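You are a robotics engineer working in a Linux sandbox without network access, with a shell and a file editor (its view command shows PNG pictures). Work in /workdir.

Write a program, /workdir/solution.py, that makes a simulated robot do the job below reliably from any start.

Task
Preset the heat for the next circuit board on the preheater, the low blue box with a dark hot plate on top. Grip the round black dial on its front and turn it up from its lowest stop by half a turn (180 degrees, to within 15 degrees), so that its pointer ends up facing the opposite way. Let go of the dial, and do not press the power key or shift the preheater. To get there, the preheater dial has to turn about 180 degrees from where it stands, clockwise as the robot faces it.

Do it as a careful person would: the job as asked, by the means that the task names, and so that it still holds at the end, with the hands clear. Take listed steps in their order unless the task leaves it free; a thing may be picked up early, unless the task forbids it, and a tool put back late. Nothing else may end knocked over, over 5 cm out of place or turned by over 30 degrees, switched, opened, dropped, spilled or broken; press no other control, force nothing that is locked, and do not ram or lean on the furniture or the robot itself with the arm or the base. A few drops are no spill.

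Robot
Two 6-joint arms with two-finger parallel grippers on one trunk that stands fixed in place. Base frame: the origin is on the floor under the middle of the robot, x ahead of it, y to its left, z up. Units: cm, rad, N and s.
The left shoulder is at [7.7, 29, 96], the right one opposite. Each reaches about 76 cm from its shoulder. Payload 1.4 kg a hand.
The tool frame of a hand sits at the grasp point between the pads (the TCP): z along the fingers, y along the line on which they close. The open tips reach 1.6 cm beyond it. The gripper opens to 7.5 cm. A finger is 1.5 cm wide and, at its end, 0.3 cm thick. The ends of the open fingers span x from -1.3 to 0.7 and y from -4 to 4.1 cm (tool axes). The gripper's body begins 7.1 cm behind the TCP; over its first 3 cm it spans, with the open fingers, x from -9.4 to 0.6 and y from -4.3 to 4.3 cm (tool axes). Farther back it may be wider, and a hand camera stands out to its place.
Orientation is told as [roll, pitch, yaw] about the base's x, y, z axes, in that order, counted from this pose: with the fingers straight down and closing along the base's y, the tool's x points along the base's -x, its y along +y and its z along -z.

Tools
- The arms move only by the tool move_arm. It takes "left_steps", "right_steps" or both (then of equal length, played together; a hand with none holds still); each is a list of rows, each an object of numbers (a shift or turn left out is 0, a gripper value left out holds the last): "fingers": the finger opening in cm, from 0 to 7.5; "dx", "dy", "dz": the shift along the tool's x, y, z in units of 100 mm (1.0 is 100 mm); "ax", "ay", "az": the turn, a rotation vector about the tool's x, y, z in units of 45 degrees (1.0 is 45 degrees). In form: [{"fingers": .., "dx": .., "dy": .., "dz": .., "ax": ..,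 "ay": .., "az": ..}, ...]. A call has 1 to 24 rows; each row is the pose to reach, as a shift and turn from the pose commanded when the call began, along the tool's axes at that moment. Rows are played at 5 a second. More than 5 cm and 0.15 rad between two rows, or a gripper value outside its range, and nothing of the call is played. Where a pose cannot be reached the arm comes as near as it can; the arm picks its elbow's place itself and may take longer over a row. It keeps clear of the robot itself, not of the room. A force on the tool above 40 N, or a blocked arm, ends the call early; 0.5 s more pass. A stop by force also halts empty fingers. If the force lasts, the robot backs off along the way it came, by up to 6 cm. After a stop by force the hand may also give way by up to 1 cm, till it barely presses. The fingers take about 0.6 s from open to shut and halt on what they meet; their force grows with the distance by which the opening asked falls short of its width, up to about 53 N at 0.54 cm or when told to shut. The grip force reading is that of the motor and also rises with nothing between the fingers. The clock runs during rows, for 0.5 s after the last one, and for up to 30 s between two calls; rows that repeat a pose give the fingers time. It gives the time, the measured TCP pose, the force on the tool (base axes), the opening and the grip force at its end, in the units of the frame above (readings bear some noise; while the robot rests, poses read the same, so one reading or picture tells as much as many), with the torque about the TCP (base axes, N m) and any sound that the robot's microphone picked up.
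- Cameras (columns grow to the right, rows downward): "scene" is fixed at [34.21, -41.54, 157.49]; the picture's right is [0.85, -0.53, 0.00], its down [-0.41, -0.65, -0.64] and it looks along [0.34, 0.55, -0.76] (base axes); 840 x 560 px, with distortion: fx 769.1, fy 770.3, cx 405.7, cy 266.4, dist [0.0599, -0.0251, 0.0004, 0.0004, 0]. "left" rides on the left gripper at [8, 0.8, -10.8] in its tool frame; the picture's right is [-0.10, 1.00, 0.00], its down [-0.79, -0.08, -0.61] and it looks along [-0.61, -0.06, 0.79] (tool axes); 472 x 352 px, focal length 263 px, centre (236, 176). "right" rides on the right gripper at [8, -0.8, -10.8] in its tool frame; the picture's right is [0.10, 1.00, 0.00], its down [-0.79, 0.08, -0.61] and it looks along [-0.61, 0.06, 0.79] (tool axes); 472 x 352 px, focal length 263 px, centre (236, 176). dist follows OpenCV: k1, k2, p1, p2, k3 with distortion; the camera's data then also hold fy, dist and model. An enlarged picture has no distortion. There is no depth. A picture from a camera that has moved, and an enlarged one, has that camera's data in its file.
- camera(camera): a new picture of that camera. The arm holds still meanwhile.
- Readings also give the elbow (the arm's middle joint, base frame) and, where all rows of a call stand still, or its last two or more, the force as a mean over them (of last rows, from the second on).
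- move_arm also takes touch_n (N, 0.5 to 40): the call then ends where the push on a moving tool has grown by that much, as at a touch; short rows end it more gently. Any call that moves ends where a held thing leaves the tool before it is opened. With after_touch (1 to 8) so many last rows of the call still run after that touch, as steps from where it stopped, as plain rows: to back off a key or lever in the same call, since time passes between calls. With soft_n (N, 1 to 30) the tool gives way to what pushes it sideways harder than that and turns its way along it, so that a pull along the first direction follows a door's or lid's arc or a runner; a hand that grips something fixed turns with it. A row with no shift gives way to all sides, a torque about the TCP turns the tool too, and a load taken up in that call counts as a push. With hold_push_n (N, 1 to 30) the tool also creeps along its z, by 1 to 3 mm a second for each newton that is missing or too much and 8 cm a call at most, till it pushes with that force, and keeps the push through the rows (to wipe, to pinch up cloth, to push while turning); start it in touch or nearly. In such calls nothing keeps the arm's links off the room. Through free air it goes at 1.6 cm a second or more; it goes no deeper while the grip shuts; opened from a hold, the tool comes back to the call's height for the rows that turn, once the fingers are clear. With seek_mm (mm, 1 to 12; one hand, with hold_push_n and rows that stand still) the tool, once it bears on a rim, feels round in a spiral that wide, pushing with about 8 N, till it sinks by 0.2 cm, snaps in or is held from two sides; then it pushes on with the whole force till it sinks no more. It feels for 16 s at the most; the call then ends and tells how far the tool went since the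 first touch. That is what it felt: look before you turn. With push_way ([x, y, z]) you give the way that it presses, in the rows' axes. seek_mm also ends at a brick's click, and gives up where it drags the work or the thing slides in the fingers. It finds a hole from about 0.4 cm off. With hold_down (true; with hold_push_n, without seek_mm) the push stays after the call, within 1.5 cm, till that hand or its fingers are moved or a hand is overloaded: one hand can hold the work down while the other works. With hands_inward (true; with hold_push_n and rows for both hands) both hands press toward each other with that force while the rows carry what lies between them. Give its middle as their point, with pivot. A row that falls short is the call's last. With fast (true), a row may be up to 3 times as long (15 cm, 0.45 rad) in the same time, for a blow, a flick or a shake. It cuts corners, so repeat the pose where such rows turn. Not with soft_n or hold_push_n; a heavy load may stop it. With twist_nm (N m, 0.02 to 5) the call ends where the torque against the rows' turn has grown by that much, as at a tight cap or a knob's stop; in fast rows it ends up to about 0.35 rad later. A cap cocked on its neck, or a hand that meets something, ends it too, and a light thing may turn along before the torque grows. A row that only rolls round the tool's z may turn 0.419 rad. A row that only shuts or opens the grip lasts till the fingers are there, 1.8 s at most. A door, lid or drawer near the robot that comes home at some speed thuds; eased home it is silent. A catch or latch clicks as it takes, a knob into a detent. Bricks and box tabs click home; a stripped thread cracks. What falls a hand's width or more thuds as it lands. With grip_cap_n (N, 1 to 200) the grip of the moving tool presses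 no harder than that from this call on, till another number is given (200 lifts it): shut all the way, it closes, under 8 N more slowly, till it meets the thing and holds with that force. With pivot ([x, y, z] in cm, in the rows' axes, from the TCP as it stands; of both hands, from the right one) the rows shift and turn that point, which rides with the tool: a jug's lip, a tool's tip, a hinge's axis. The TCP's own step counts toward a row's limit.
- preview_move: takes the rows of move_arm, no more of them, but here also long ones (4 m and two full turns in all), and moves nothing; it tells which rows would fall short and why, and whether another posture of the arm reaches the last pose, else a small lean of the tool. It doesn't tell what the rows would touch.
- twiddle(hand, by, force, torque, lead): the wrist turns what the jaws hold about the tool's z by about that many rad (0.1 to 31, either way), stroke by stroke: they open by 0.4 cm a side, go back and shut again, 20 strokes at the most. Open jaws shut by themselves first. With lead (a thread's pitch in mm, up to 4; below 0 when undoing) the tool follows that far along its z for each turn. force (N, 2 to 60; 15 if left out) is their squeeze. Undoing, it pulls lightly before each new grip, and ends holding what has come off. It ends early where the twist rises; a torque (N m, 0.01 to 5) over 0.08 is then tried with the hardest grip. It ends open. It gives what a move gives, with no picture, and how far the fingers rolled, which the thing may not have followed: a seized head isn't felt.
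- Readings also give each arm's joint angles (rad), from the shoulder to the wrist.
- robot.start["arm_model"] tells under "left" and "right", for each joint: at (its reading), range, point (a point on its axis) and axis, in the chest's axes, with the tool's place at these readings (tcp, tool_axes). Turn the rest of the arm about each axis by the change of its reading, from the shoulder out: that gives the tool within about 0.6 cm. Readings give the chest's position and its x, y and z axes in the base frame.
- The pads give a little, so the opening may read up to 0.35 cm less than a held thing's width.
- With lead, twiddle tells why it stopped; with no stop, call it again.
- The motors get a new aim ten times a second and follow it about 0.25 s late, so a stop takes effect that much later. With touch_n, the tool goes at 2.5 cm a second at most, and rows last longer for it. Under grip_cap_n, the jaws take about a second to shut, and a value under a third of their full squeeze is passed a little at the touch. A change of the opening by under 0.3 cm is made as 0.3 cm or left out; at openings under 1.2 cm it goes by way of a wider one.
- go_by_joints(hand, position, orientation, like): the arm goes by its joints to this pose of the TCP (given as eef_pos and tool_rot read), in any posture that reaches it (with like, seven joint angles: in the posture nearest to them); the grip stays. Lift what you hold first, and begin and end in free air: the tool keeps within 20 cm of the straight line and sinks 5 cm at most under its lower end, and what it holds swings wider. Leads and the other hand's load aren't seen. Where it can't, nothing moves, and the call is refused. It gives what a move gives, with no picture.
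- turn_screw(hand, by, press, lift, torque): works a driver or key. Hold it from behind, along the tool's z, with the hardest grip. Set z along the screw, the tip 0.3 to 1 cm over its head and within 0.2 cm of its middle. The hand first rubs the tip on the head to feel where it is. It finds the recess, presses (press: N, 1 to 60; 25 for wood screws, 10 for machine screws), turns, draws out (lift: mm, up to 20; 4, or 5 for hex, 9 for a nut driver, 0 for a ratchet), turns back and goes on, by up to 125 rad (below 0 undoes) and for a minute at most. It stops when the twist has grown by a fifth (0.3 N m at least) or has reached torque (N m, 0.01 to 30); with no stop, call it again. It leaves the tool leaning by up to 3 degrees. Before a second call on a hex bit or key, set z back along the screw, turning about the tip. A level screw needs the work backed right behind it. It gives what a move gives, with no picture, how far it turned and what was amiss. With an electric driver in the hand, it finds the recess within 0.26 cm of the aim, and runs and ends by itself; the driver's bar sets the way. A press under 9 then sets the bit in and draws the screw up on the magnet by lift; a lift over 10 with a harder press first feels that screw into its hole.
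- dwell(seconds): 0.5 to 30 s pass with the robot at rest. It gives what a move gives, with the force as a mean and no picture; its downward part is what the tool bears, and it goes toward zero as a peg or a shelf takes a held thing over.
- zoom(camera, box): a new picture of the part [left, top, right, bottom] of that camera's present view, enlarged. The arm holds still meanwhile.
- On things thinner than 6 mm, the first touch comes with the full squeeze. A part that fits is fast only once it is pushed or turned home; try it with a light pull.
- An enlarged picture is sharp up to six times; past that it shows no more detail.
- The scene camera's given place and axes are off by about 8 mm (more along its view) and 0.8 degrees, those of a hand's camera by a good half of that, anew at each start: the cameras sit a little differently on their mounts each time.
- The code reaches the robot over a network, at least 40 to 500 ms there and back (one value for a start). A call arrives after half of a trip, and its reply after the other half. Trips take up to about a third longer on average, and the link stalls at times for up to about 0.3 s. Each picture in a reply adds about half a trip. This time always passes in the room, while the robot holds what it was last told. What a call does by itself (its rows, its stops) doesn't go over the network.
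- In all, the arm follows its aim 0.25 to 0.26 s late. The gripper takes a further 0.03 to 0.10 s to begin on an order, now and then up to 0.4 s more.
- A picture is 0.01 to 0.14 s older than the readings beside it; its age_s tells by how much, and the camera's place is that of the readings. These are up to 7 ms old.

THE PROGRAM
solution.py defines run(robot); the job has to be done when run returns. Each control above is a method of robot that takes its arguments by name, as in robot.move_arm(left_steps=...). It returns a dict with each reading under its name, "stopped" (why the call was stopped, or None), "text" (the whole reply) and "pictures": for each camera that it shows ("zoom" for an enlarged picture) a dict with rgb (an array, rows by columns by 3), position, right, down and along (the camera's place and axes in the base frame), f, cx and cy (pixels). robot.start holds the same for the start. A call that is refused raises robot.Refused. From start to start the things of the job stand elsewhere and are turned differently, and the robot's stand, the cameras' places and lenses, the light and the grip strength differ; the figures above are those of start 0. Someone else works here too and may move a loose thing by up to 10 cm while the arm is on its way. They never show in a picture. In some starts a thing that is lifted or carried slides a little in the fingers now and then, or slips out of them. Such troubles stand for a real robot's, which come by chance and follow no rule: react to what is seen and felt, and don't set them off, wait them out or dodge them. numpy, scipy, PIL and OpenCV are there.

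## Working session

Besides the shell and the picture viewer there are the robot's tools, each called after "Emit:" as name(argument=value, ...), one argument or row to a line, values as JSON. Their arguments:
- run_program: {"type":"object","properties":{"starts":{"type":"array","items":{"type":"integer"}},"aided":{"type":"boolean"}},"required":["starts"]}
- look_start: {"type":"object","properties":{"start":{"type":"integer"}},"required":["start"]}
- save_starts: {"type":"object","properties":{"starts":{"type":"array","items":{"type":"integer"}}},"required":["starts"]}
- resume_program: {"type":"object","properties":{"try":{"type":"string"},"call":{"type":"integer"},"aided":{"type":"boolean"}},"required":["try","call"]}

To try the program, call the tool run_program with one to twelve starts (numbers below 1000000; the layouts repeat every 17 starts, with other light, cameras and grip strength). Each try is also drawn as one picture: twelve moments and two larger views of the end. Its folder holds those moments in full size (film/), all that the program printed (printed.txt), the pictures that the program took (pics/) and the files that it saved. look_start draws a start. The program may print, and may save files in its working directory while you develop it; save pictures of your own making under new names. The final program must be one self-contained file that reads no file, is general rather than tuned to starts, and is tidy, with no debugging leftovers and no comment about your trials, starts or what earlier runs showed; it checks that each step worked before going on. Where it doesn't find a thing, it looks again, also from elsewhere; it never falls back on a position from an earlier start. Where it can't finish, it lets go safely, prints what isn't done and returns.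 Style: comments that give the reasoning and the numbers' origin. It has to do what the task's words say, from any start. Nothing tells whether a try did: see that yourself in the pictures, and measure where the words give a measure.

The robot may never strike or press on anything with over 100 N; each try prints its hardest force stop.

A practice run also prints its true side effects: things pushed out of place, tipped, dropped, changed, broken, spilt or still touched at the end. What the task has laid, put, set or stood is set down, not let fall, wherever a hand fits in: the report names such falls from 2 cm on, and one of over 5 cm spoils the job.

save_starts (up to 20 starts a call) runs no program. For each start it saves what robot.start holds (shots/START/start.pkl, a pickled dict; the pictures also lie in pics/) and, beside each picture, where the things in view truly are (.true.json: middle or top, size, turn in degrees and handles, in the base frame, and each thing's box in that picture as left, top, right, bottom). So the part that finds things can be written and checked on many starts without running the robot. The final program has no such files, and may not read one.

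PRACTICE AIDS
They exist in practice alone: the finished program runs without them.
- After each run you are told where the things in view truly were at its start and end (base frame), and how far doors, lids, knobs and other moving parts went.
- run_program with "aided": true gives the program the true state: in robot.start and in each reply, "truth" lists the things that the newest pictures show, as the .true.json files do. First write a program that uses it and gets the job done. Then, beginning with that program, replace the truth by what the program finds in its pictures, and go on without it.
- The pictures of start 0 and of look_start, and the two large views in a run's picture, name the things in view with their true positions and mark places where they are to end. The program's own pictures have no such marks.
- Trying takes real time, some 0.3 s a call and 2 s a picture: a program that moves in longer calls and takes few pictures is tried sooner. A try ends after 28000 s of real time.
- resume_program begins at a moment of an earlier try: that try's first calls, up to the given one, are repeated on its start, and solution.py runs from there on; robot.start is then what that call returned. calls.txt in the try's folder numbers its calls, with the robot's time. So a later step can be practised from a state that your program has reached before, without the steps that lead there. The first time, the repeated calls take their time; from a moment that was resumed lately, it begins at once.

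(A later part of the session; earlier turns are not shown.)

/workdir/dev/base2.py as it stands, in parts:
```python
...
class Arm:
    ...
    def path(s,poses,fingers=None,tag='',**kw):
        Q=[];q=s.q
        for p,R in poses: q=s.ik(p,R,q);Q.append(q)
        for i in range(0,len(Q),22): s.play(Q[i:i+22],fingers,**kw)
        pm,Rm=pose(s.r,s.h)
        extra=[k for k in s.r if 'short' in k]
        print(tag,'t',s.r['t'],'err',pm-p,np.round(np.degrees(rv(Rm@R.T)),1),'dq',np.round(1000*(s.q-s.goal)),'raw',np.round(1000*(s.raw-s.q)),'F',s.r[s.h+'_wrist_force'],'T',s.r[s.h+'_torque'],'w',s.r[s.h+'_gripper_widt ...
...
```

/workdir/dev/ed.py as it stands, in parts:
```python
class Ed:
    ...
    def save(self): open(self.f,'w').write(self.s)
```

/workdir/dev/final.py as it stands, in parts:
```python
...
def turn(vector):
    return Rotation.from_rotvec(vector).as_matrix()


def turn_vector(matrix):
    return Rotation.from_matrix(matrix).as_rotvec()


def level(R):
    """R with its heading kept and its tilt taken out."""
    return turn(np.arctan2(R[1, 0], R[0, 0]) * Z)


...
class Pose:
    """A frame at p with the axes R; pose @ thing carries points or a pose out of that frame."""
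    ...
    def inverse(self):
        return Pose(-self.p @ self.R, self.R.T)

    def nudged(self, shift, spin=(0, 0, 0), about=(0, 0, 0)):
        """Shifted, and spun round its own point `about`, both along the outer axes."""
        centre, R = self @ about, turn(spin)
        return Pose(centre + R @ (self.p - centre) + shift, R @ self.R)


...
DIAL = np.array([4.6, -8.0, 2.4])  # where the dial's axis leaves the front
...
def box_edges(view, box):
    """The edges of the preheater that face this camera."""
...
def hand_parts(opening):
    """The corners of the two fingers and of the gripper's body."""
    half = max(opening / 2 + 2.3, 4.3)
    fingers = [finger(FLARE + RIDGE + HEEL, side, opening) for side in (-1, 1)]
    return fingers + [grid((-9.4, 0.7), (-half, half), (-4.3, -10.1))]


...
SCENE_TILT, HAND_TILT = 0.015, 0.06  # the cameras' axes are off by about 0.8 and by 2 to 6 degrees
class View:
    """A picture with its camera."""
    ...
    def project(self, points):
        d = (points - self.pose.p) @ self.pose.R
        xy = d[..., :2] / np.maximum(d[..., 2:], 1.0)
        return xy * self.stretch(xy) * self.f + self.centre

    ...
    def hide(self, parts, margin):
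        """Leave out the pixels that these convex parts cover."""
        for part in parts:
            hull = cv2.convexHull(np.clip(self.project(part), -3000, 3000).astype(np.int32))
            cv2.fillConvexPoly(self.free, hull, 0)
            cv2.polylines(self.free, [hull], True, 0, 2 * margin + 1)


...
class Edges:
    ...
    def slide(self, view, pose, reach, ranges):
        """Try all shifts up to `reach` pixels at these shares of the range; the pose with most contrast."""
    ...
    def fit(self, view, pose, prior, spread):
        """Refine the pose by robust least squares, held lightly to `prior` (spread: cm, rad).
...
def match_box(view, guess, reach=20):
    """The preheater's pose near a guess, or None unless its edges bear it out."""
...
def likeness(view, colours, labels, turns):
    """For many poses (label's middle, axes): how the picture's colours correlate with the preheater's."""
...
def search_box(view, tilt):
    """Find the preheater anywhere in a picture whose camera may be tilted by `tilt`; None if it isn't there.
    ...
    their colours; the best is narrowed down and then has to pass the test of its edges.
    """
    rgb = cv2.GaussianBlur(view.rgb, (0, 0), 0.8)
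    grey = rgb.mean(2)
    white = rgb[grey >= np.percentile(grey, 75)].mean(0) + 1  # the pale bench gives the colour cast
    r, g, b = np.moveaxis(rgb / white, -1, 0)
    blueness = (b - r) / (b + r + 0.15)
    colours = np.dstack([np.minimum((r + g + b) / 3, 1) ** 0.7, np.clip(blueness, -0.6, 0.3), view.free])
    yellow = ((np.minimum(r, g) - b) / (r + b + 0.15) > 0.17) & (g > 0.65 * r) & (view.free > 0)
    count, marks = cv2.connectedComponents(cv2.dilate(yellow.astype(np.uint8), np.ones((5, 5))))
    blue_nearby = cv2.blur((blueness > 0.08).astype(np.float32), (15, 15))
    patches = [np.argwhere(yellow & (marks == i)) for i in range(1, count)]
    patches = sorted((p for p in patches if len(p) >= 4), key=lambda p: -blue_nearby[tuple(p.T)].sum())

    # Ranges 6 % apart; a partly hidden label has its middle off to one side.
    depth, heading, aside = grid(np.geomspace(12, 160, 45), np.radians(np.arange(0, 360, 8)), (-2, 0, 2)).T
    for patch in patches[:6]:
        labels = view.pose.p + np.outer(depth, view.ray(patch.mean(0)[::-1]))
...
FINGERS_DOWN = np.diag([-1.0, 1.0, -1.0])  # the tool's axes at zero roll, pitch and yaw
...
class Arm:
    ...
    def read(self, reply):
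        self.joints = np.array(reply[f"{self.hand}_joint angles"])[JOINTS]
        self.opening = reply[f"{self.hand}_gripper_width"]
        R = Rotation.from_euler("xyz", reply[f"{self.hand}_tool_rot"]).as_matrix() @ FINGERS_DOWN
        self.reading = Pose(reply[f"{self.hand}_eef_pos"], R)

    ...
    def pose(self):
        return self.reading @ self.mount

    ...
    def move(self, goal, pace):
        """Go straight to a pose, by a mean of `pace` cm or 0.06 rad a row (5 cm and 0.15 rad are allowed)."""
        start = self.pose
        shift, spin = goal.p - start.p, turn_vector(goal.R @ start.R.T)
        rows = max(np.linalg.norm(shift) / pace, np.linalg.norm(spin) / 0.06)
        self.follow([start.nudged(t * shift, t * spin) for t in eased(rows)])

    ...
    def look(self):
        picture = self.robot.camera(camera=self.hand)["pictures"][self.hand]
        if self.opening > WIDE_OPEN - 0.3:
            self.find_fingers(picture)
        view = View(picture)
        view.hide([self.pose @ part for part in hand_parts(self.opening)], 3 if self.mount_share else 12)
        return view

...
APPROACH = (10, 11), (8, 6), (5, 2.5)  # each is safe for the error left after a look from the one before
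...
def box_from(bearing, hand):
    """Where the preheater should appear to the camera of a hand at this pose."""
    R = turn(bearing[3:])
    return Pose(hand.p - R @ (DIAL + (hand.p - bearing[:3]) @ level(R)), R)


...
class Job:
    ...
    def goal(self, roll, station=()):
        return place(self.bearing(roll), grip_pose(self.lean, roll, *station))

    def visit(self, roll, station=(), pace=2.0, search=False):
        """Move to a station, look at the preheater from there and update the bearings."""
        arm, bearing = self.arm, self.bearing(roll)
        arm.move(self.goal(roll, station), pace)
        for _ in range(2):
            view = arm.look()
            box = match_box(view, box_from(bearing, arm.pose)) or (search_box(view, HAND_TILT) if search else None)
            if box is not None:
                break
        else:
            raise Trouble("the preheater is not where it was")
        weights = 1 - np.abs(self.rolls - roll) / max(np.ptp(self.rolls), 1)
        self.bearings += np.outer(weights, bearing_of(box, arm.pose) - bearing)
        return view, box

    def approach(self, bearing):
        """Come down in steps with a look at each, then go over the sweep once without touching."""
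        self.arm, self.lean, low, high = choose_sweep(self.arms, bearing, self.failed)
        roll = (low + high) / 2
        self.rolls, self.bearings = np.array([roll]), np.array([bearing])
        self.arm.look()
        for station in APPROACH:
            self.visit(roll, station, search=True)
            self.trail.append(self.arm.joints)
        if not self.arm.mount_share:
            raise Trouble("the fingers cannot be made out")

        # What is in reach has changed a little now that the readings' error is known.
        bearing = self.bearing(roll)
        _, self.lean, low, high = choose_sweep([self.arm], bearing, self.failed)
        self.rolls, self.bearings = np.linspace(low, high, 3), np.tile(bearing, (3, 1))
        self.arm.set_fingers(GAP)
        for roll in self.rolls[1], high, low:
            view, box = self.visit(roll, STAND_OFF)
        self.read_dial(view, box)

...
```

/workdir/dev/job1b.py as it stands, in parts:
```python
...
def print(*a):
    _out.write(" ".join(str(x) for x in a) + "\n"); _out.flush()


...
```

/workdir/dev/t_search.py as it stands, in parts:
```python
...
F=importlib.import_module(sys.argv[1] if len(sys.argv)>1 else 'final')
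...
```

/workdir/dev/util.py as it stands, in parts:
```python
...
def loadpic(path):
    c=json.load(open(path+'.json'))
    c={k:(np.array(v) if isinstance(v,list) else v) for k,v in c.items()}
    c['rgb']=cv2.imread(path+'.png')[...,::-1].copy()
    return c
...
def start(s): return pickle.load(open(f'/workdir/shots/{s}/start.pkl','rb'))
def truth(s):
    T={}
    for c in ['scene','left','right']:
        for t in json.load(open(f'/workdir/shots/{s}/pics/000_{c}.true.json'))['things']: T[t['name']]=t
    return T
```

View /tmp/m2010.png

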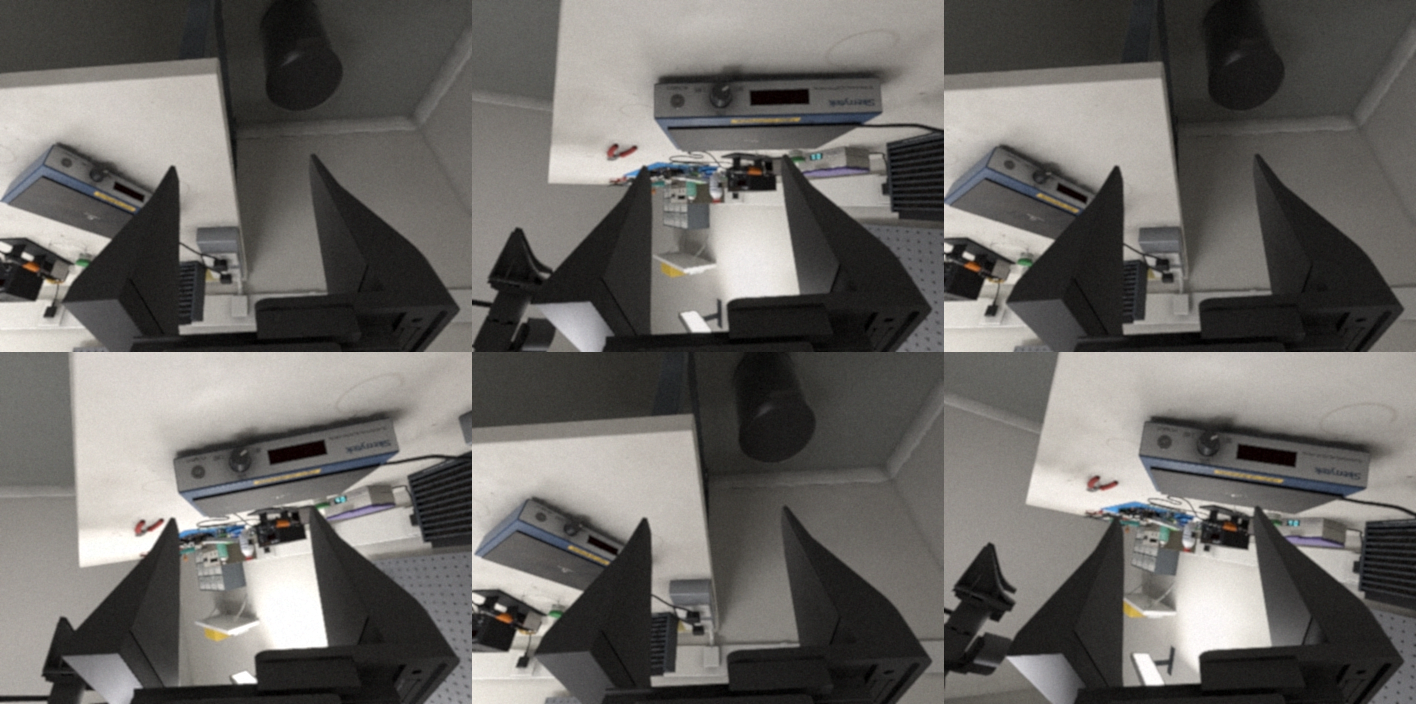

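```bash
cd /workdir/dev && cat > an20.py <<'EOF'
import sys, numpy as np, cv2
sys.path.insert(0,'.')
import final as F
from util import loadpic
from PIL import Image
d='../runs/020_start2010/pics/'
# true pose: dial middle, heading
def true_box(mid, turned):
    R=F.turn(np.radians(turned+90)*F.Z)
    return mid,R
scene=F.View(loadpic(d+'001_scene'))
b=F.search_box(scene,F.SCENE_TILT)
print('scene', b@F.DIAL, np.degrees(F.turn_vector(b.R)))
guess=F.Pose(b@F.DIAL-F.level(b.R)@F.DIAL,F.level(b.R))
ims=[]
for n in ('011_left','022_left','033_left'):
    v=F.View(loadpic(d+n))
    for ranges in ((0.98, 1, 1.02), (0.9, 0.93, 0.96), (1.04, 1.07, 1.1)):
        rough=F.box_edges(v,guess).slide(v,guess,20,ranges)
        e=F.box_edges(v,rough)
        box,good,seen=e.fit(v,rough,guess,(2,0.04))
        cw=np.abs(e.tangents[:,0])<0.8
        print(n,ranges,round(good.sum()/max(seen.sum(),100),2),round((good&cw).sum()/(seen&cw).sum(),2),np.round(box@F.DIAL,1),np.round(np.degrees(F.turn_vector(box.R)),1))
        if ranges[1]==1:
            im=cv2.resize(v.rgb.astype(np.uint8),None,fx=4,fy=4,interpolation=cv2.INTER_CUBIC)
            for p,g in zip(v.project(box@e.points),good): cv2.circle(im,tuple(((p+0.5)*4).astype(int)),3,(0,255,0) if g else (255,0,0),-1)
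            for p in v.project(guess@e.points): cv2.circle(im,tuple(((p+0.5)*4).astype(int)),1,(0,255,255),-1)
            ims.append(im[200:720,600:1800])
    print(' search', F.search_box(v,F.HAND_TILT) is not None)
Image.fromarray(np.vstack(ims)).save('/tmp/a20.png')
EOF
python an20.py
```

```text
scene [49.07162421  9.00431089 87.01450973] [   0.85794387    0.32665503 -146.41604911]
011_left (0.98, 1, 1.02) 0.24 0.13 [47.8  8.6 87.1] [   2.2    4.8 -150. ]
011_left (0.9, 0.93, 0.96) 0.15 0.23 [47.6 12.1 89. ] [  -0.2   -1.6 -148.8]
011_left (1.04, 1.07, 1.1) 0.24 0.11 [47.7  8.  86.9] [   3.5    4.9 -147.3]
 search False
022_left (0.98, 1, 1.02) 0.21 0.09 [48.   8.1 87.2] [   3.8    3.  -147.6]
022_left (0.9, 0.93, 0.96) 0.16 0.23 [47.8  9.9 88.2] [   1.8   -2.3 -148.4]
022_left (1.04, 1.07, 1.1) 0.21 0.08 [48.4  6.7 86.7] [   4.3    2.  -146.8]
 search False
033_left (0.98, 1, 1.02) 0.82 0.67 [50.2  9.2 89.1] [   4.7   -0.7 -149.2]
033_left (0.9, 0.93, 0.96) 0.21 0.3 [48.4 12.  89.4] [   1.4   -2.4 -148.3]
033_left (1.04, 1.07, 1.1) 0.19 0.06 [48.   8.4 86.7] [   2.2    5.3 -148. ]
 search True
```

View /tmp/a20.png

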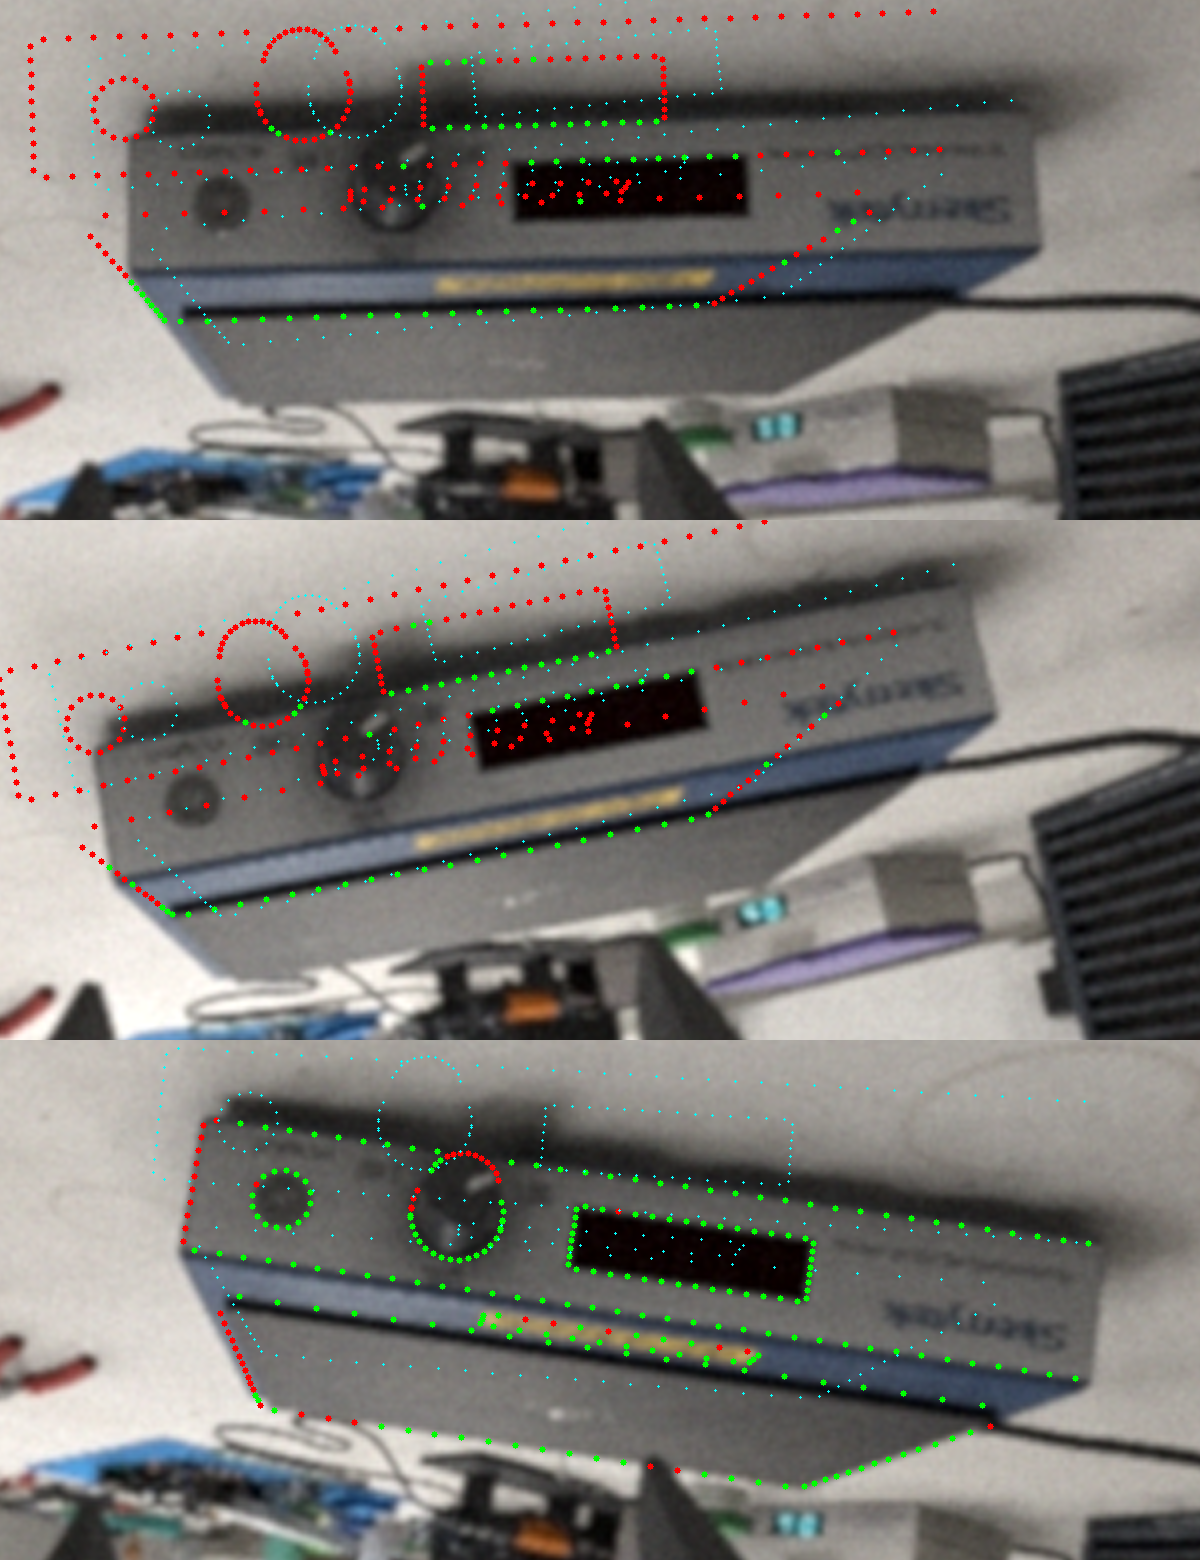

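```bash
cd /workdir/dev && cat t_search.py | head -60; cat > an21.py <<'EOF'
import sys, time, numpy as np, cv2
sys.path.insert(0,'.')
import final as F
from util import loadpic
d='../runs/020_start2010/pics/'
scene=F.View(loadpic(d+'001_scene'))
b=F.search_box(scene,F.SCENE_TILT)
guess=F.Pose(b@F.DIAL-F.level(b.R)@F.DIAL,F.level(b.R))
nd=F.narrow_down
for n in ('011_left','012_left','022_left','023_left','033_left'):
    v=F.View(loadpic(d+n))
    t=time.process_time(); box=F.match_box(v,guess,45); t=time.process_time()-t
    print(n, None if box is None else (np.round(box@F.DIAL,1),np.round(np.degrees(F.turn_vector(box.R)),1)), round(t,2))
    def spy(view,colours,label,R,tilt):
        p=nd(view,colours,label,R,tilt)
        L=lambda q: F.likeness(view,colours,(q@F.LABEL_MIDDLE)[None],q.R[None])[0]
        print('   coarse',np.round(label,1),round(np.degrees(F.turn_vector(R)[2])),'-> ',np.round(p@F.LABEL_MIDDLE,1),np.round(np.degrees(F.turn_vector(p.R))),round(L(p),2),'true',np.round(box@F.LABEL_MIDDLE,1),round(L(box),2))
        return p
    F.narrow_down=spy
    print('  search',F.search_box(v,F.HAND_TILT) is not None)
EOF
python an21.py
```

```text
import importlib,sys,glob,time,os
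import numpy as np
from util import start,truth,loadpic
F=importlib.import_module(sys.argv[1] if len(sys.argv)>1 else 'final')
globals().update({k:getattr(F,k) for k in dir(F) if not k.startswith('__')})
np.set_printoptions(precision=2,suppress=True,linewidth=220)
def T_of(s):
    b=truth(s%17)['board preheater'];return Pose(np.array(b['centre'])-2.5*Z,turn(np.radians(b['yaw'])*Z))
st=start(0)
def reading_of(pic,h):
    from scipy.spatial.transform import Rotation
    T=Pose(st[h+'_eef_pos'],Rotation.from_euler('xyz',st[h+'_tool_rot']).as_matrix()@FINGERS_DOWN)
    return View(pic).pose@(View(st['pictures'][h]).pose.inverse()@T)
res={};t=time.process_time();n=0
for d in sorted(glob.glob('../runs/01[0-9]_*')+glob.glob('../runs/02*')):
    s=int(d.split('start')[1]);T=T_of(s)
    fs=[f for f in sorted(glob.glob(d+'/pics/*.png')) if 'zoom' not in f and '/000_' not in f]
    hs=[f for f in fs if 'scene' not in f][:5]
    for f in hs+[f for f in fs if 'scene' in f][:1]:
        pic=loadpic(f[:-4]);v=View(pic);h=f[:-4].split('_')[-1]
        if h=='scene': kind='scene'
        else:
            P=reading_of(pic,h);q=T.inverse()@P.p-DIAL
            kind='high' if q[2]>15 else 'first' if q[2]>9.3 else 'second' if q[2]>5.3 else 'third' if q[1]<-5.7 else None
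            if kind is None: continue
            v.hide([P@p for p in hand_parts(7.5)],12)
            u=v.project(T@LABEL_MIDDLE)
            if not(10<u[0]<462 and 10<u[1]<342 and v.free[int(u[1]),int(u[0])]): kind+=' (label out of view)'
        b=search_box(v,SCENE_TILT if h=='scene' else HAND_TILT);n+=1
        r='none' if b is None else 'ok' if np.linalg.norm(b@DIAL-T@DIAL)<5.5 and np.linalg.norm(turn_vector(b.R@T.R.T))<0.2 else 'WRONG'
        res.setdefault(kind,{}).setdefault(r,[]).append(f[8:].replace('/pics','').replace('_start',':')[:-4])
for k,v in res.items(): print(k,{r:(len(x) if r=='ok' or len(x)>10 else x) for r,x in v.items()})
print((time.process_time()-t)/n)
011_left (array([50.1,  8.8, 89.3]), array([   4.8,   -0.7, -148.7])) 0.21
   coarse [ 40.2  16.9 102.3] -80 ->  [ 39.7  15.  102.5] [  2.   5. -92.] 0.47 true [54.5 10.3 91.8] 0.68
   coarse [ 47.    0.7 107.1] 120 ->  [ 49.3  -1.2 107.9] [ -1.   7. 129.] 0.38 true [54.5 10.3 91.8] 0.68
  search False
012_left (array([50.1,  8.9, 89.3]), array([   4.8,   -0.7, -148.7])) 0.57
   coarse [ 40.2  16.9 102.3] -80 ->  [ 38.7  16.3 102.3] [  1.  -6. -96.] 0.45 true [54.5 10.3 91.8] 0.67
   coarse [ 47.    0.7 107.1] 120 ->  [ 57.5 -17.8 111.5] [ -1.   3. 145.] 0.41 true [54.5 10.3 91.8] 0.67
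  search False
022_left (array([49.9,  8.7, 89.6]), array([   4.5,   -0.8, -149. ])) 0.59
   coarse [ 49.2  -4.7 108.4] 136 ->  [ 50.1  -4.5 108.3] [  3.   7. 142.] 0.46 true [54.2 10.2 92.1] 0.62
   coarse [ 44.1   7.2 105.9] -80 ->  [ 45.4   5.9 107.9] [-10.  -2. -74.] 0.45 true [54.2 10.2 92.1] 0.62
  search False
023_left (array([49.9,  8.7, 89.6]), array([   4.5,   -0.8, -149. ])) 0.62
   coarse [ 49.3  -4.5 108.4] 144 ->  [ 50.4  -5.6 108.6] [  3.   9. 141.] 0.46 true [54.2 10.2 92.1] 0.63
   coarse [ 44.1   7.2 105.9] -80 ->  [ 45.5   5.5 108. ] [ -7.  -3. -74.] 0.44 true [54.2 10.2 92.1] 0.63
  search False
033_left (array([50.3,  9. , 89. ]), array([   4.9,   -0.7, -148.7])) 0.62
   coarse [55.5 11.1 91.6] 24 ->  [56.4  9.  90.9] [ 3. -2. 25.] 0.71 true [54.6 10.5 91.5] 0.69
   coarse [55.6 11.  91.6] -152 ->  [54.5 10.5 91.4] [   5.   -0. -148.] 0.71 true [54.6 10.5 91.5] 0.69
  search True
```

```bash
cd /workdir/dev && cat > an22.py <<'EOF'
import sys, numpy as np, cv2
sys.path.insert(0,'.')
import final as F
from util import loadpic
d='../runs/020_start2010/pics/'
for n,(u,v_) in (('011_left',(293,120)),('022_left',(287,124)),('033_left',(305,123))):
    view=F.View(loadpic(d+n))
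    rgb = cv2.GaussianBlur(view.rgb, (0, 0), 0.8)
    grey = rgb.mean(2)
    white = rgb[grey >= np.percentile(grey, 75)].mean(0) + 1
    r, g, b = np.moveaxis(rgb / white, -1, 0)
    y=(np.minimum(r, g) - b) / (r + b + 0.15)
    w=y[v_-8:v_+8,u-35:u+35]
    print(n,white.round(),w.max().round(3),[(t,int((w>t).sum())) for t in (0.1,0.12,0.14,0.17)], np.median(w).round(3))
EOF
python an22.py; (time python t_search.py final) 2>&1 | cut -c1-600
```

```text
011_left [194. 190. 184.] 0.175 [(0.1, 126), (0.12, 75), (0.14, 32), (0.17, 2)] -0.018
022_left [222. 217. 211.] 0.153 [(0.1, 57), (0.12, 24), (0.14, 3), (0.17, 0)] -0.006
033_left [206. 201. 195.] 0.182 [(0.1, 162), (0.12, 94), (0.14, 39), (0.17, 4)] -0.01
high {'none': 21, 'ok': 18}
first {'ok': 70, 'none': ['012:5/010_left', '019:1102/011_left', '019:1102/012_left', '020:2010/011_left', '020:2010/012_left', '020:2010/022_left', '020:2014/010_left']}
second {'ok': 20, 'none': 54}
third (label out of view) {'none': 39}
scene {'ok': 71, 'none': ['012:12/006_scene', '012:6/007_scene', '014:12/001_scene', '014:4/001_scene', '019:1100/001_scene', '020:2011/001_scene']}
third {'none': 29}
high (label out of view) {'none': 40, 'ok': 5}
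second (label out of view) {'none': ['011:3/012_right', '014:6/013_left', '017:1023/015_right', '017:1040/016_right', '020:2009/017_right'], 'ok': 1}
0.22891282268393784

real	1m8.701s
user	1m24.348s
sys	0m4.401s
```

```bash
cd /workdir/dev && for t in 08 10 12 14; do sed "s/(r + b + 0.15) > 0.17)/(r + b + 0.15) > 0.$t)/" final.py > v$t.py; (OMP_NUM_THREADS=1 python t_search.py v$t > /tmp/v$t.txt 2>&1 &) ; done; sleep 170; for t in 08 10 12 14; do echo == $t; cut -c1-420 /tmp/v$t.txt; done; nproc
```

```text
== 08
== 10
== 12
== 14
2
```

```bash
while pgrep -f t_search.py >/dev/null; do sleep 3; done; for t in 08 10 12 14; do echo == $t; cut -c1-420 /tmp/v$t.txt; done
```

```text
== 08
high {'ok': 39}
first {'ok': 76, 'none': ['020:2010/022_left']}
second {'ok': 69, 'none': ['015:1016/015_left', '019:1100/020_left', '019:1100/021_left', '019:1105/014_right', '019:1105/015_right']}
third (label out of view) {'ok': 14, 'none': 25}
scene {'ok': 71, 'none': ['012:12/006_scene', '012:6/007_scene', '014:12/001_scene', '014:4/001_scene', '019:1100/001_scene', '020:2011/001_scene']}
third {'ok': 20, 'none': ['011:11/016_left', '011:3/014_right', '012:15/014_right', '015:1014/014_left', '017:1022/021_right', '017:1031/017_left', '018:1014/015_left', '018:1048/016_left'], 'WRONG': ['017:1014/012_left']}
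high (label out of view) {'none': 39, 'ok': 6}
second (label out of view) {'ok': 6}
0.3474958649559585
== 10
high {'ok': 36, 'WRONG': ['017:1020/009_right', '017:1040/009_right', '019:1105/009_right']}
first {'ok': 77}
second {'ok': 58, 'none': 16}
third (label out of view) {'none': 35, 'ok': 4}
scene {'ok': 71, 'none': ['012:12/006_scene', '012:6/007_scene', '014:12/001_scene', '014:4/001_scene', '019:1100/001_scene', '020:2011/001_scene']}
third {'none': 15, 'ok': 13, 'WRONG': ['017:1014/012_left']}
high (label out of view) {'none': 39, 'ok': 6}
second (label out of view) {'ok': 6}
0.31681720465544044
== 12
high {'ok': 36, 'none': ['017:1040/009_right', '019:1105/009_right', '020:2009/011_right']}
first {'ok': 76, 'none': ['020:2010/022_left']}
second {'ok': 42, 'none': 32}
third (label out of view) {'none': 39}
scene {'ok': 71, 'none': ['012:12/006_scene', '012:6/007_scene', '014:12/001_scene', '014:4/001_scene', '019:1100/001_scene', '020:2011/001_scene']}
third {'none': 25, 'ok': 4}
high (label out of view) {'none': 39, 'ok': 6}
second (label out of view) {'ok': 6}
0.2789542703108808
== 14
high {'ok': 28, 'none': 11}
first {'ok': 76, 'none': ['020:2010/022_left']}
second {'ok': 31, 'none': 43}
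third (label out of view) {'none': 39}
scene {'ok': 71, 'none': ['012:12/006_scene', '012:6/007_scene', '014:12/001_scene', '014:4/001_scene', '019:1100/001_scene', '020:2011/001_scene']}
third {'none': 29}
high (label out of view) {'none': 38, 'ok': 7}
second (label out of view) {'ok': 5, 'none': ['017:1040/016_right']}
0.23753209734455957
```

```bash
cd /workdir/dev && cat > an23.py <<'EOF'
import sys,glob,importlib,numpy as np,cv2
from PIL import Image
from util import start,truth,loadpic
from scipy.spatial.transform import Rotation
st=start(0);ims=[]
for mod,run,s,n in (('v10','017',1020,'009_right'),('v10','017',1040,'009_right'),('v10','019',1105,'009_right'),('v08','017',1014,'012_left'),('v08','017',1020,'009_right'),('v08','019',1105,'009_right')):
    F=importlib.import_module(mod)
    b=truth(s%17)['board preheater'];T=F.Pose(np.array(b['centre'])-2.5*F.Z,F.turn(np.radians(b['yaw'])*F.Z))
    h=n.split('_')[1];pic=loadpic(f'../runs/{run}_start{s}/pics/{n}');v=F.View(pic)
    T0=F.Pose(st[h+'_eef_pos'],Rotation.from_euler('xyz',st[h+'_tool_rot']).as_matrix()@F.FINGERS_DOWN)
    P=v.pose@(F.View(st['pictures'][h]).pose.inverse()@T0)
    v.hide([P@p for p in F.hand_parts(7.5)],12)
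    box=F.search_box(v,F.HAND_TILT);e=F.box_edges(v,box)
    _,good,seen=e.fit(v,box,box,(2,0.04))
    print(mod,s,n,np.round(box@F.DIAL-T@F.DIAL,1),np.round(np.degrees(F.turn_vector(box.R@T.R.T)),1),good.sum(),seen.sum(),len(seen),np.round(np.linalg.norm(v.pose.p-T@F.DIAL)))
    im=cv2.resize(v.rgb.astype(np.uint8),None,fx=1.25,fy=1.25,interpolation=cv2.INTER_CUBIC)
    for p,g in zip(v.project(box@e.points),good): cv2.circle(im,tuple(((p+0.5)*1.25).astype(int)),1,(0,255,0) if g else (255,0,0),-1)
    ims.append(im)
Image.fromarray(np.vstack([np.hstack(ims[:3]),np.hstack(ims[3:])])).save('/tmp/a23.png')
EOF
python an23.py
```

```text
v10 1020 009_right [ 5.6  1.6 -0.5] [ 5.7 -0.9  2.5] 168 191 274 60.0
v10 1040 009_right [ 3.6  1.1 -2. ] [ 2.7  3.6 10.9] 157 185 272 65.0
v10 1105 009_right [5.8 0.3 0.7] [ 3.3 -1.6 -3.5] 165 183 272 60.0
v08 1014 012_left [-0.2 -1.3 -0.6] [-0.5  2.3 17.5] 113 162 199 24.0
v08 1020 009_right [3.8 0.1 0.4] [ 2.6 -0.8 -3.6] 179 192 271 60.0
v08 1105 009_right [5.4 0.  0.9] [ 3.1 -1.7 -3.8] 163 182 272 60.0
```

View /tmp/a23.png

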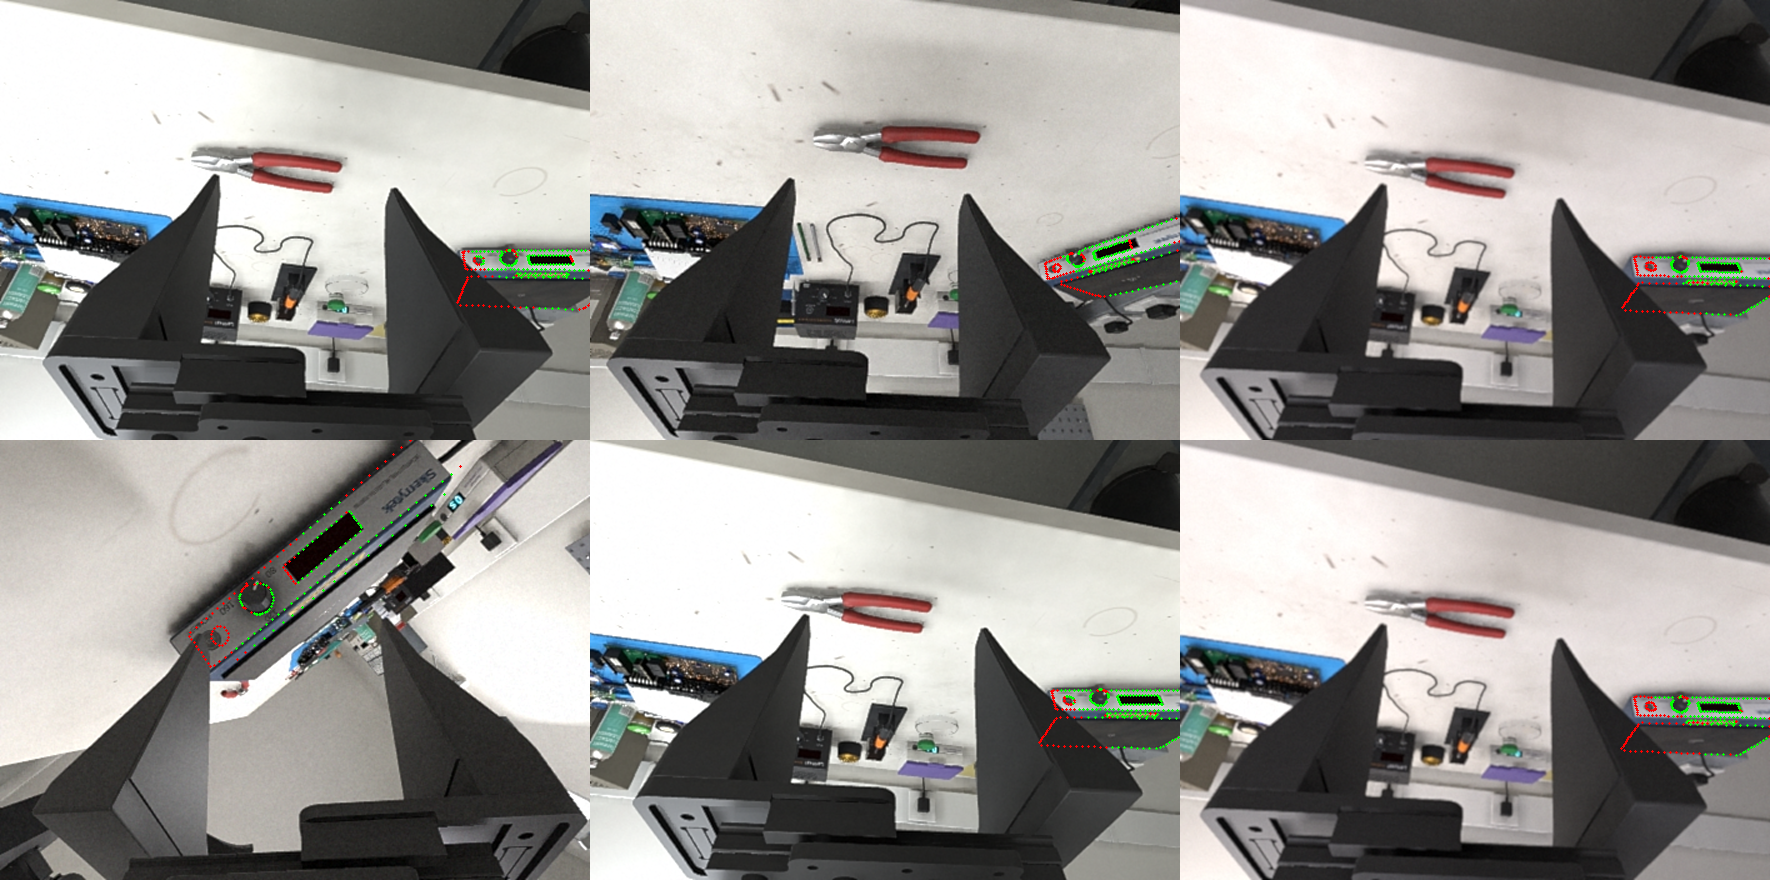

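```bash
cd /workdir/dev && cp final.py final_020.py && python - <<'EOF'
s = open('final.py').read()
def rep(a, b):
    global s
    assert s.count(a) == 1, a
    s = s.replace(a, b)
rep('''    yellow = ((np.minimum(r, g) - b) / (r + b + 0.15) > 0.17) & (g > 0.65 * r) & (view.free > 0)
''', '''    # Seen from low down, the label is two pixels thin and blurs into the blue, so a tinge has to do.
    yellow = ((np.minimum(r, g) - b) / (r + b + 0.15) > 0.09) & (g > 0.65 * r) & (view.free > 0)
''')
rep('''    def visit(self, roll, station=(), pace=2.0, search=False):
        """Move to a station, look at the preheater from there and update the bearings."""
        arm, bearing = self.arm, self.bearing(roll)
        arm.move(self.goal(roll, station), pace)
        for _ in range(2):
            view = arm.look()
            box = match_box(view, box_from(bearing, arm.pose)) or (search_box(view, HAND_TILT) if search else None)
            if box is not None:
''', '''    def visit(self, roll, station=(), pace=2.0):
        """Move to a station, look at the preheater from there and update the bearings."""
        arm, bearing = self.arm, self.bearing(roll)
        arm.move(self.goal(roll, station), pace)
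        for _ in range(2):
            view, guess = arm.look(), box_from(bearing, arm.pose)
            if station == APPROACH[0]:
                # Nothing is made up for yet: 6 degrees of tilt and 2 cm of place come to 45 pixels, and
                # someone may have moved the preheater meanwhile.
                box = match_box(view, guess, 45) or search_box(view, HAND_TILT)
            else:
                box = match_box(view, guess)
            if box is not None:
''')
rep("self.visit(roll, station, search=True)", "self.visit(roll, station)")
open('final.py', 'w').write(s)
EOF
cat > t_first.py <<'EOF'
import sys,glob,time
import numpy as np
from util import start,truth,loadpic
from final import *
from scipy.spatial.transform import Rotation
st=start(0);rng=np.random.default_rng(1)
def T_of(s):
    b=truth(s%17)['board preheater'];return Pose(np.array(b['centre'])-2.5*Z,turn(np.radians(b['yaw'])*Z))
def reading_of(pic,h):
    T=Pose(st[h+'_eef_pos'],Rotation.from_euler('xyz',st[h+'_tool_rot']).as_matrix()@FINGERS_DOWN)
    return View(pic).pose@(View(st['pictures'][h]).pose.inverse()@T)
tot={20:0,45:0};n=0;worst=0
for d in sorted(glob.glob('../runs/01[0-9]_*')+glob.glob('../runs/02*')):
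    s=int(d.split('start')[1]);T=T_of(s)
    for f in [f for f in sorted(glob.glob(d+'/pics/*.png')) if 'zoom' not in f and '/000_' not in f and 'scene' not in f][:5]:
        pic=loadpic(f[:-4]);v=View(pic);h=f[:-4].split('_')[-1]
        P=reading_of(pic,h);q=T.inverse()@P.p-DIAL
        if not 9.3<q[2]<=15: continue
        v.hide([P@p for p in hand_parts(7.5)],12)
        ref=search_box(v,HAND_TILT) or match_box(v,T,45)
        for k in range(2):
            g=T.nudged(rng.normal(0,0.8,3),rng.normal(0,0.02)*Z,DIAL);n+=1
            for r in tot:
                b=match_box(v,g,r)
                if b is None:
                    if r==45: print('none',f[8:])
                    continue
                tot[r]+=1
                e=np.linalg.norm(b.inverse()@P.p-ref.inverse()@P.p)
                if e>1: print('far',r,f[8:],round(e,1))
print(n,tot)
EOF
awk 'length > 120 {print FILENAME": "FNR}' final.py
(OMP_NUM_THREADS=1 python t_first.py > /tmp/first.txt 2>&1 &); OMP_NUM_THREADS=1 python t_search.py final | cut -c1-400; while pgrep -f t_first.py >/dev/null; do sleep 2; done; cat /tmp/first.txt; head -30 t_final1.py
```

```text
high {'ok': 38, 'WRONG': ['019:1105/009_right']}
first {'ok': 77}
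second {'ok': 66, 'none': ['014:4/015_left', '015:1016/015_left', '017:1031/014_left', '018:1014/012_left', '019:1100/020_left', '019:1100/021_left', '019:1105/014_right', '019:1105/015_right']}
third (label out of view) {'none': 31, 'ok': 8}
scene {'ok': 71, 'none': ['012:12/006_scene', '012:6/007_scene', '014:12/001_scene', '014:4/001_scene', '019:1100/001_scene', '020:2011/001_scene']}
third {'none': ['011:0/015_right', '011:11/016_left', '012:15/014_right', '016:1014/014_left', '017:1014/012_left', '017:1022/021_right', '017:1031/017_left', '018:1048/016_left', '018:1056/019_right'], 'ok': 19, 'WRONG': ['015:1014/014_left']}
high (label out of view) {'none': 38, 'ok': 7}
second (label out of view) {'ok': 6}
0.30681329959067355
none 017_start1048/pics/011_left.png
none 018_start1065/pics/012_left.png
none 018_start1065/pics/012_left.png
none 019_start1101/pics/012_left.png
154 {20: 137, 45: 150}
from final import *
from util import start,truth,loadpic
import glob,time,pickle
np.set_printoptions(precision=2,suppress=True,linewidth=220)
def T_of(s):
    b=truth(s)['board preheater'];return Pose(np.array(b['centre'])-2.5*Z,turn(np.radians(b['yaw'])*Z))
S=sorted(int(p.split('/')[-1]) for p in glob.glob('../shots/*'))
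errs=[]
def rep(tag,B,T):
    if B is None: print(tag,'none');return
    e=np.r_[B@DIAL-T@DIAL,np.degrees(turn_vector(B.R@T.R.T))];errs.append(e)
    if np.linalg.norm(e[:3])>3 or np.linalg.norm(e[3:])>3: print(tag,e)
t=time.time()
for s in S: rep(s,search_box(View(start(s)['pictures']['scene']),0.015),T_of(s))
print(len(S),(time.time()-t)/len(S))
for d in sorted(glob.glob('../runs/01[0-2]*')):
    s=int(d.split('start')[1]);f=sorted(glob.glob(d+'/pics/*scene.png'))[-1][:-4]
    rep(d,search_box(View(loadpic(f)),0.015),T_of(s))
errs=np.array(errs);print(errs.mean(0),errs.std(0),np.abs(errs).max(0))
true={1:185,4:179.7,5:178.4,7:178.9,9:182.4,10:181.8,14:179.8,15:181.4,16:179.9,19:174.1}
for s,v in true.items():
    a=[pointer_angle(View(pic),Pose(p,R)) for pic,p,R in pickle.load(open(f'../runs/012_start{s}/log.pkl','rb'))['zooms']]
    print(s,np.array(a),'err %.1f'%((a[1]-a[0])%360-v))
```

```bash
cd /workdir/dev && python t_final1.py 2>&1 | cut -c1-160 | head -24; rm -f v08.py v10.py v12.py v14.py; cd /workdir && cp dev/final.py solution.py && python -c "import solution" && rm -rf __pycache__ && diff dev/final_020.py solution.py; md5sum solution.py
```

```text
4 none
12 none
21 none
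26 [ 1.8   2.29  1.97  0.11 -1.72  0.53]
100 [ 3.12  0.01 -1.43  0.5  -0.13 -0.27]
101 none
102 [ 3.5   1.47 -1.84  2.88  0.18  1.51]
108 [-3.36  0.05  1.15 -0.38 -0.14 -0.91]
57 0.2141437990623608
../runs/012_start12 none
../runs/012_start6 none
[-0.07  0.16 -0.14  0.34 -0.16  0.13] [1.26 0.83 0.97 0.77 0.92 0.8 ] [3.5  2.29 2.73 2.88 2.57 2.13]
1 [240.    65.28] err 0.3
4 [239.87  59.69] err 0.1
5 [239.55  58.27] err 0.3
7 [239.53  58.81] err 0.4
9 [239.92  62.16] err -0.2
10 [239.98  61.46] err -0.3
14 [239.75  59.83] err 0.3
15 [239.83  61.73] err 0.5
16 [240.09  59.74] err -0.2
19 [240.26  54.25] err -0.1
374c374,375
<     yellow = ((np.minimum(r, g) - b) / (r + b + 0.15) > 0.17) & (g > 0.65 * r) & (view.free > 0)
---
>     # Seen from low down, the label is two pixels thin and blurs into the blue, so a tinge has to do.
>     yellow = ((np.minimum(r, g) - b) / (r + b + 0.15) > 0.09) & (g > 0.65 * r) & (view.free > 0)
707c708
<     def visit(self, roll, station=(), pace=2.0, search=False):
---
>     def visit(self, roll, station=(), pace=2.0):
712,713c713,719
<             view = arm.look()
<             box = match_box(view, box_from(bearing, arm.pose)) or (search_box(view, HAND_TILT) if search else None)
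---
>             view, guess = arm.look(), box_from(bearing, arm.pose)
>             if station == APPROACH[0]:
>                 # Nothing is made up for yet: 6 degrees of tilt and 2 cm of place come to 45 pixels, and
>                 # someone may have moved the preheater meanwhile.
>                 box = match_box(view, guess, 45) or search_box(view, HAND_TILT)
>             else:
>                 box = match_box(view, guess)
729c735
<             self.visit(roll, station, search=True)
---
>             self.visit(roll, station)
a28a596e7a0a596f6aae138402ab37cb  solution.py
```

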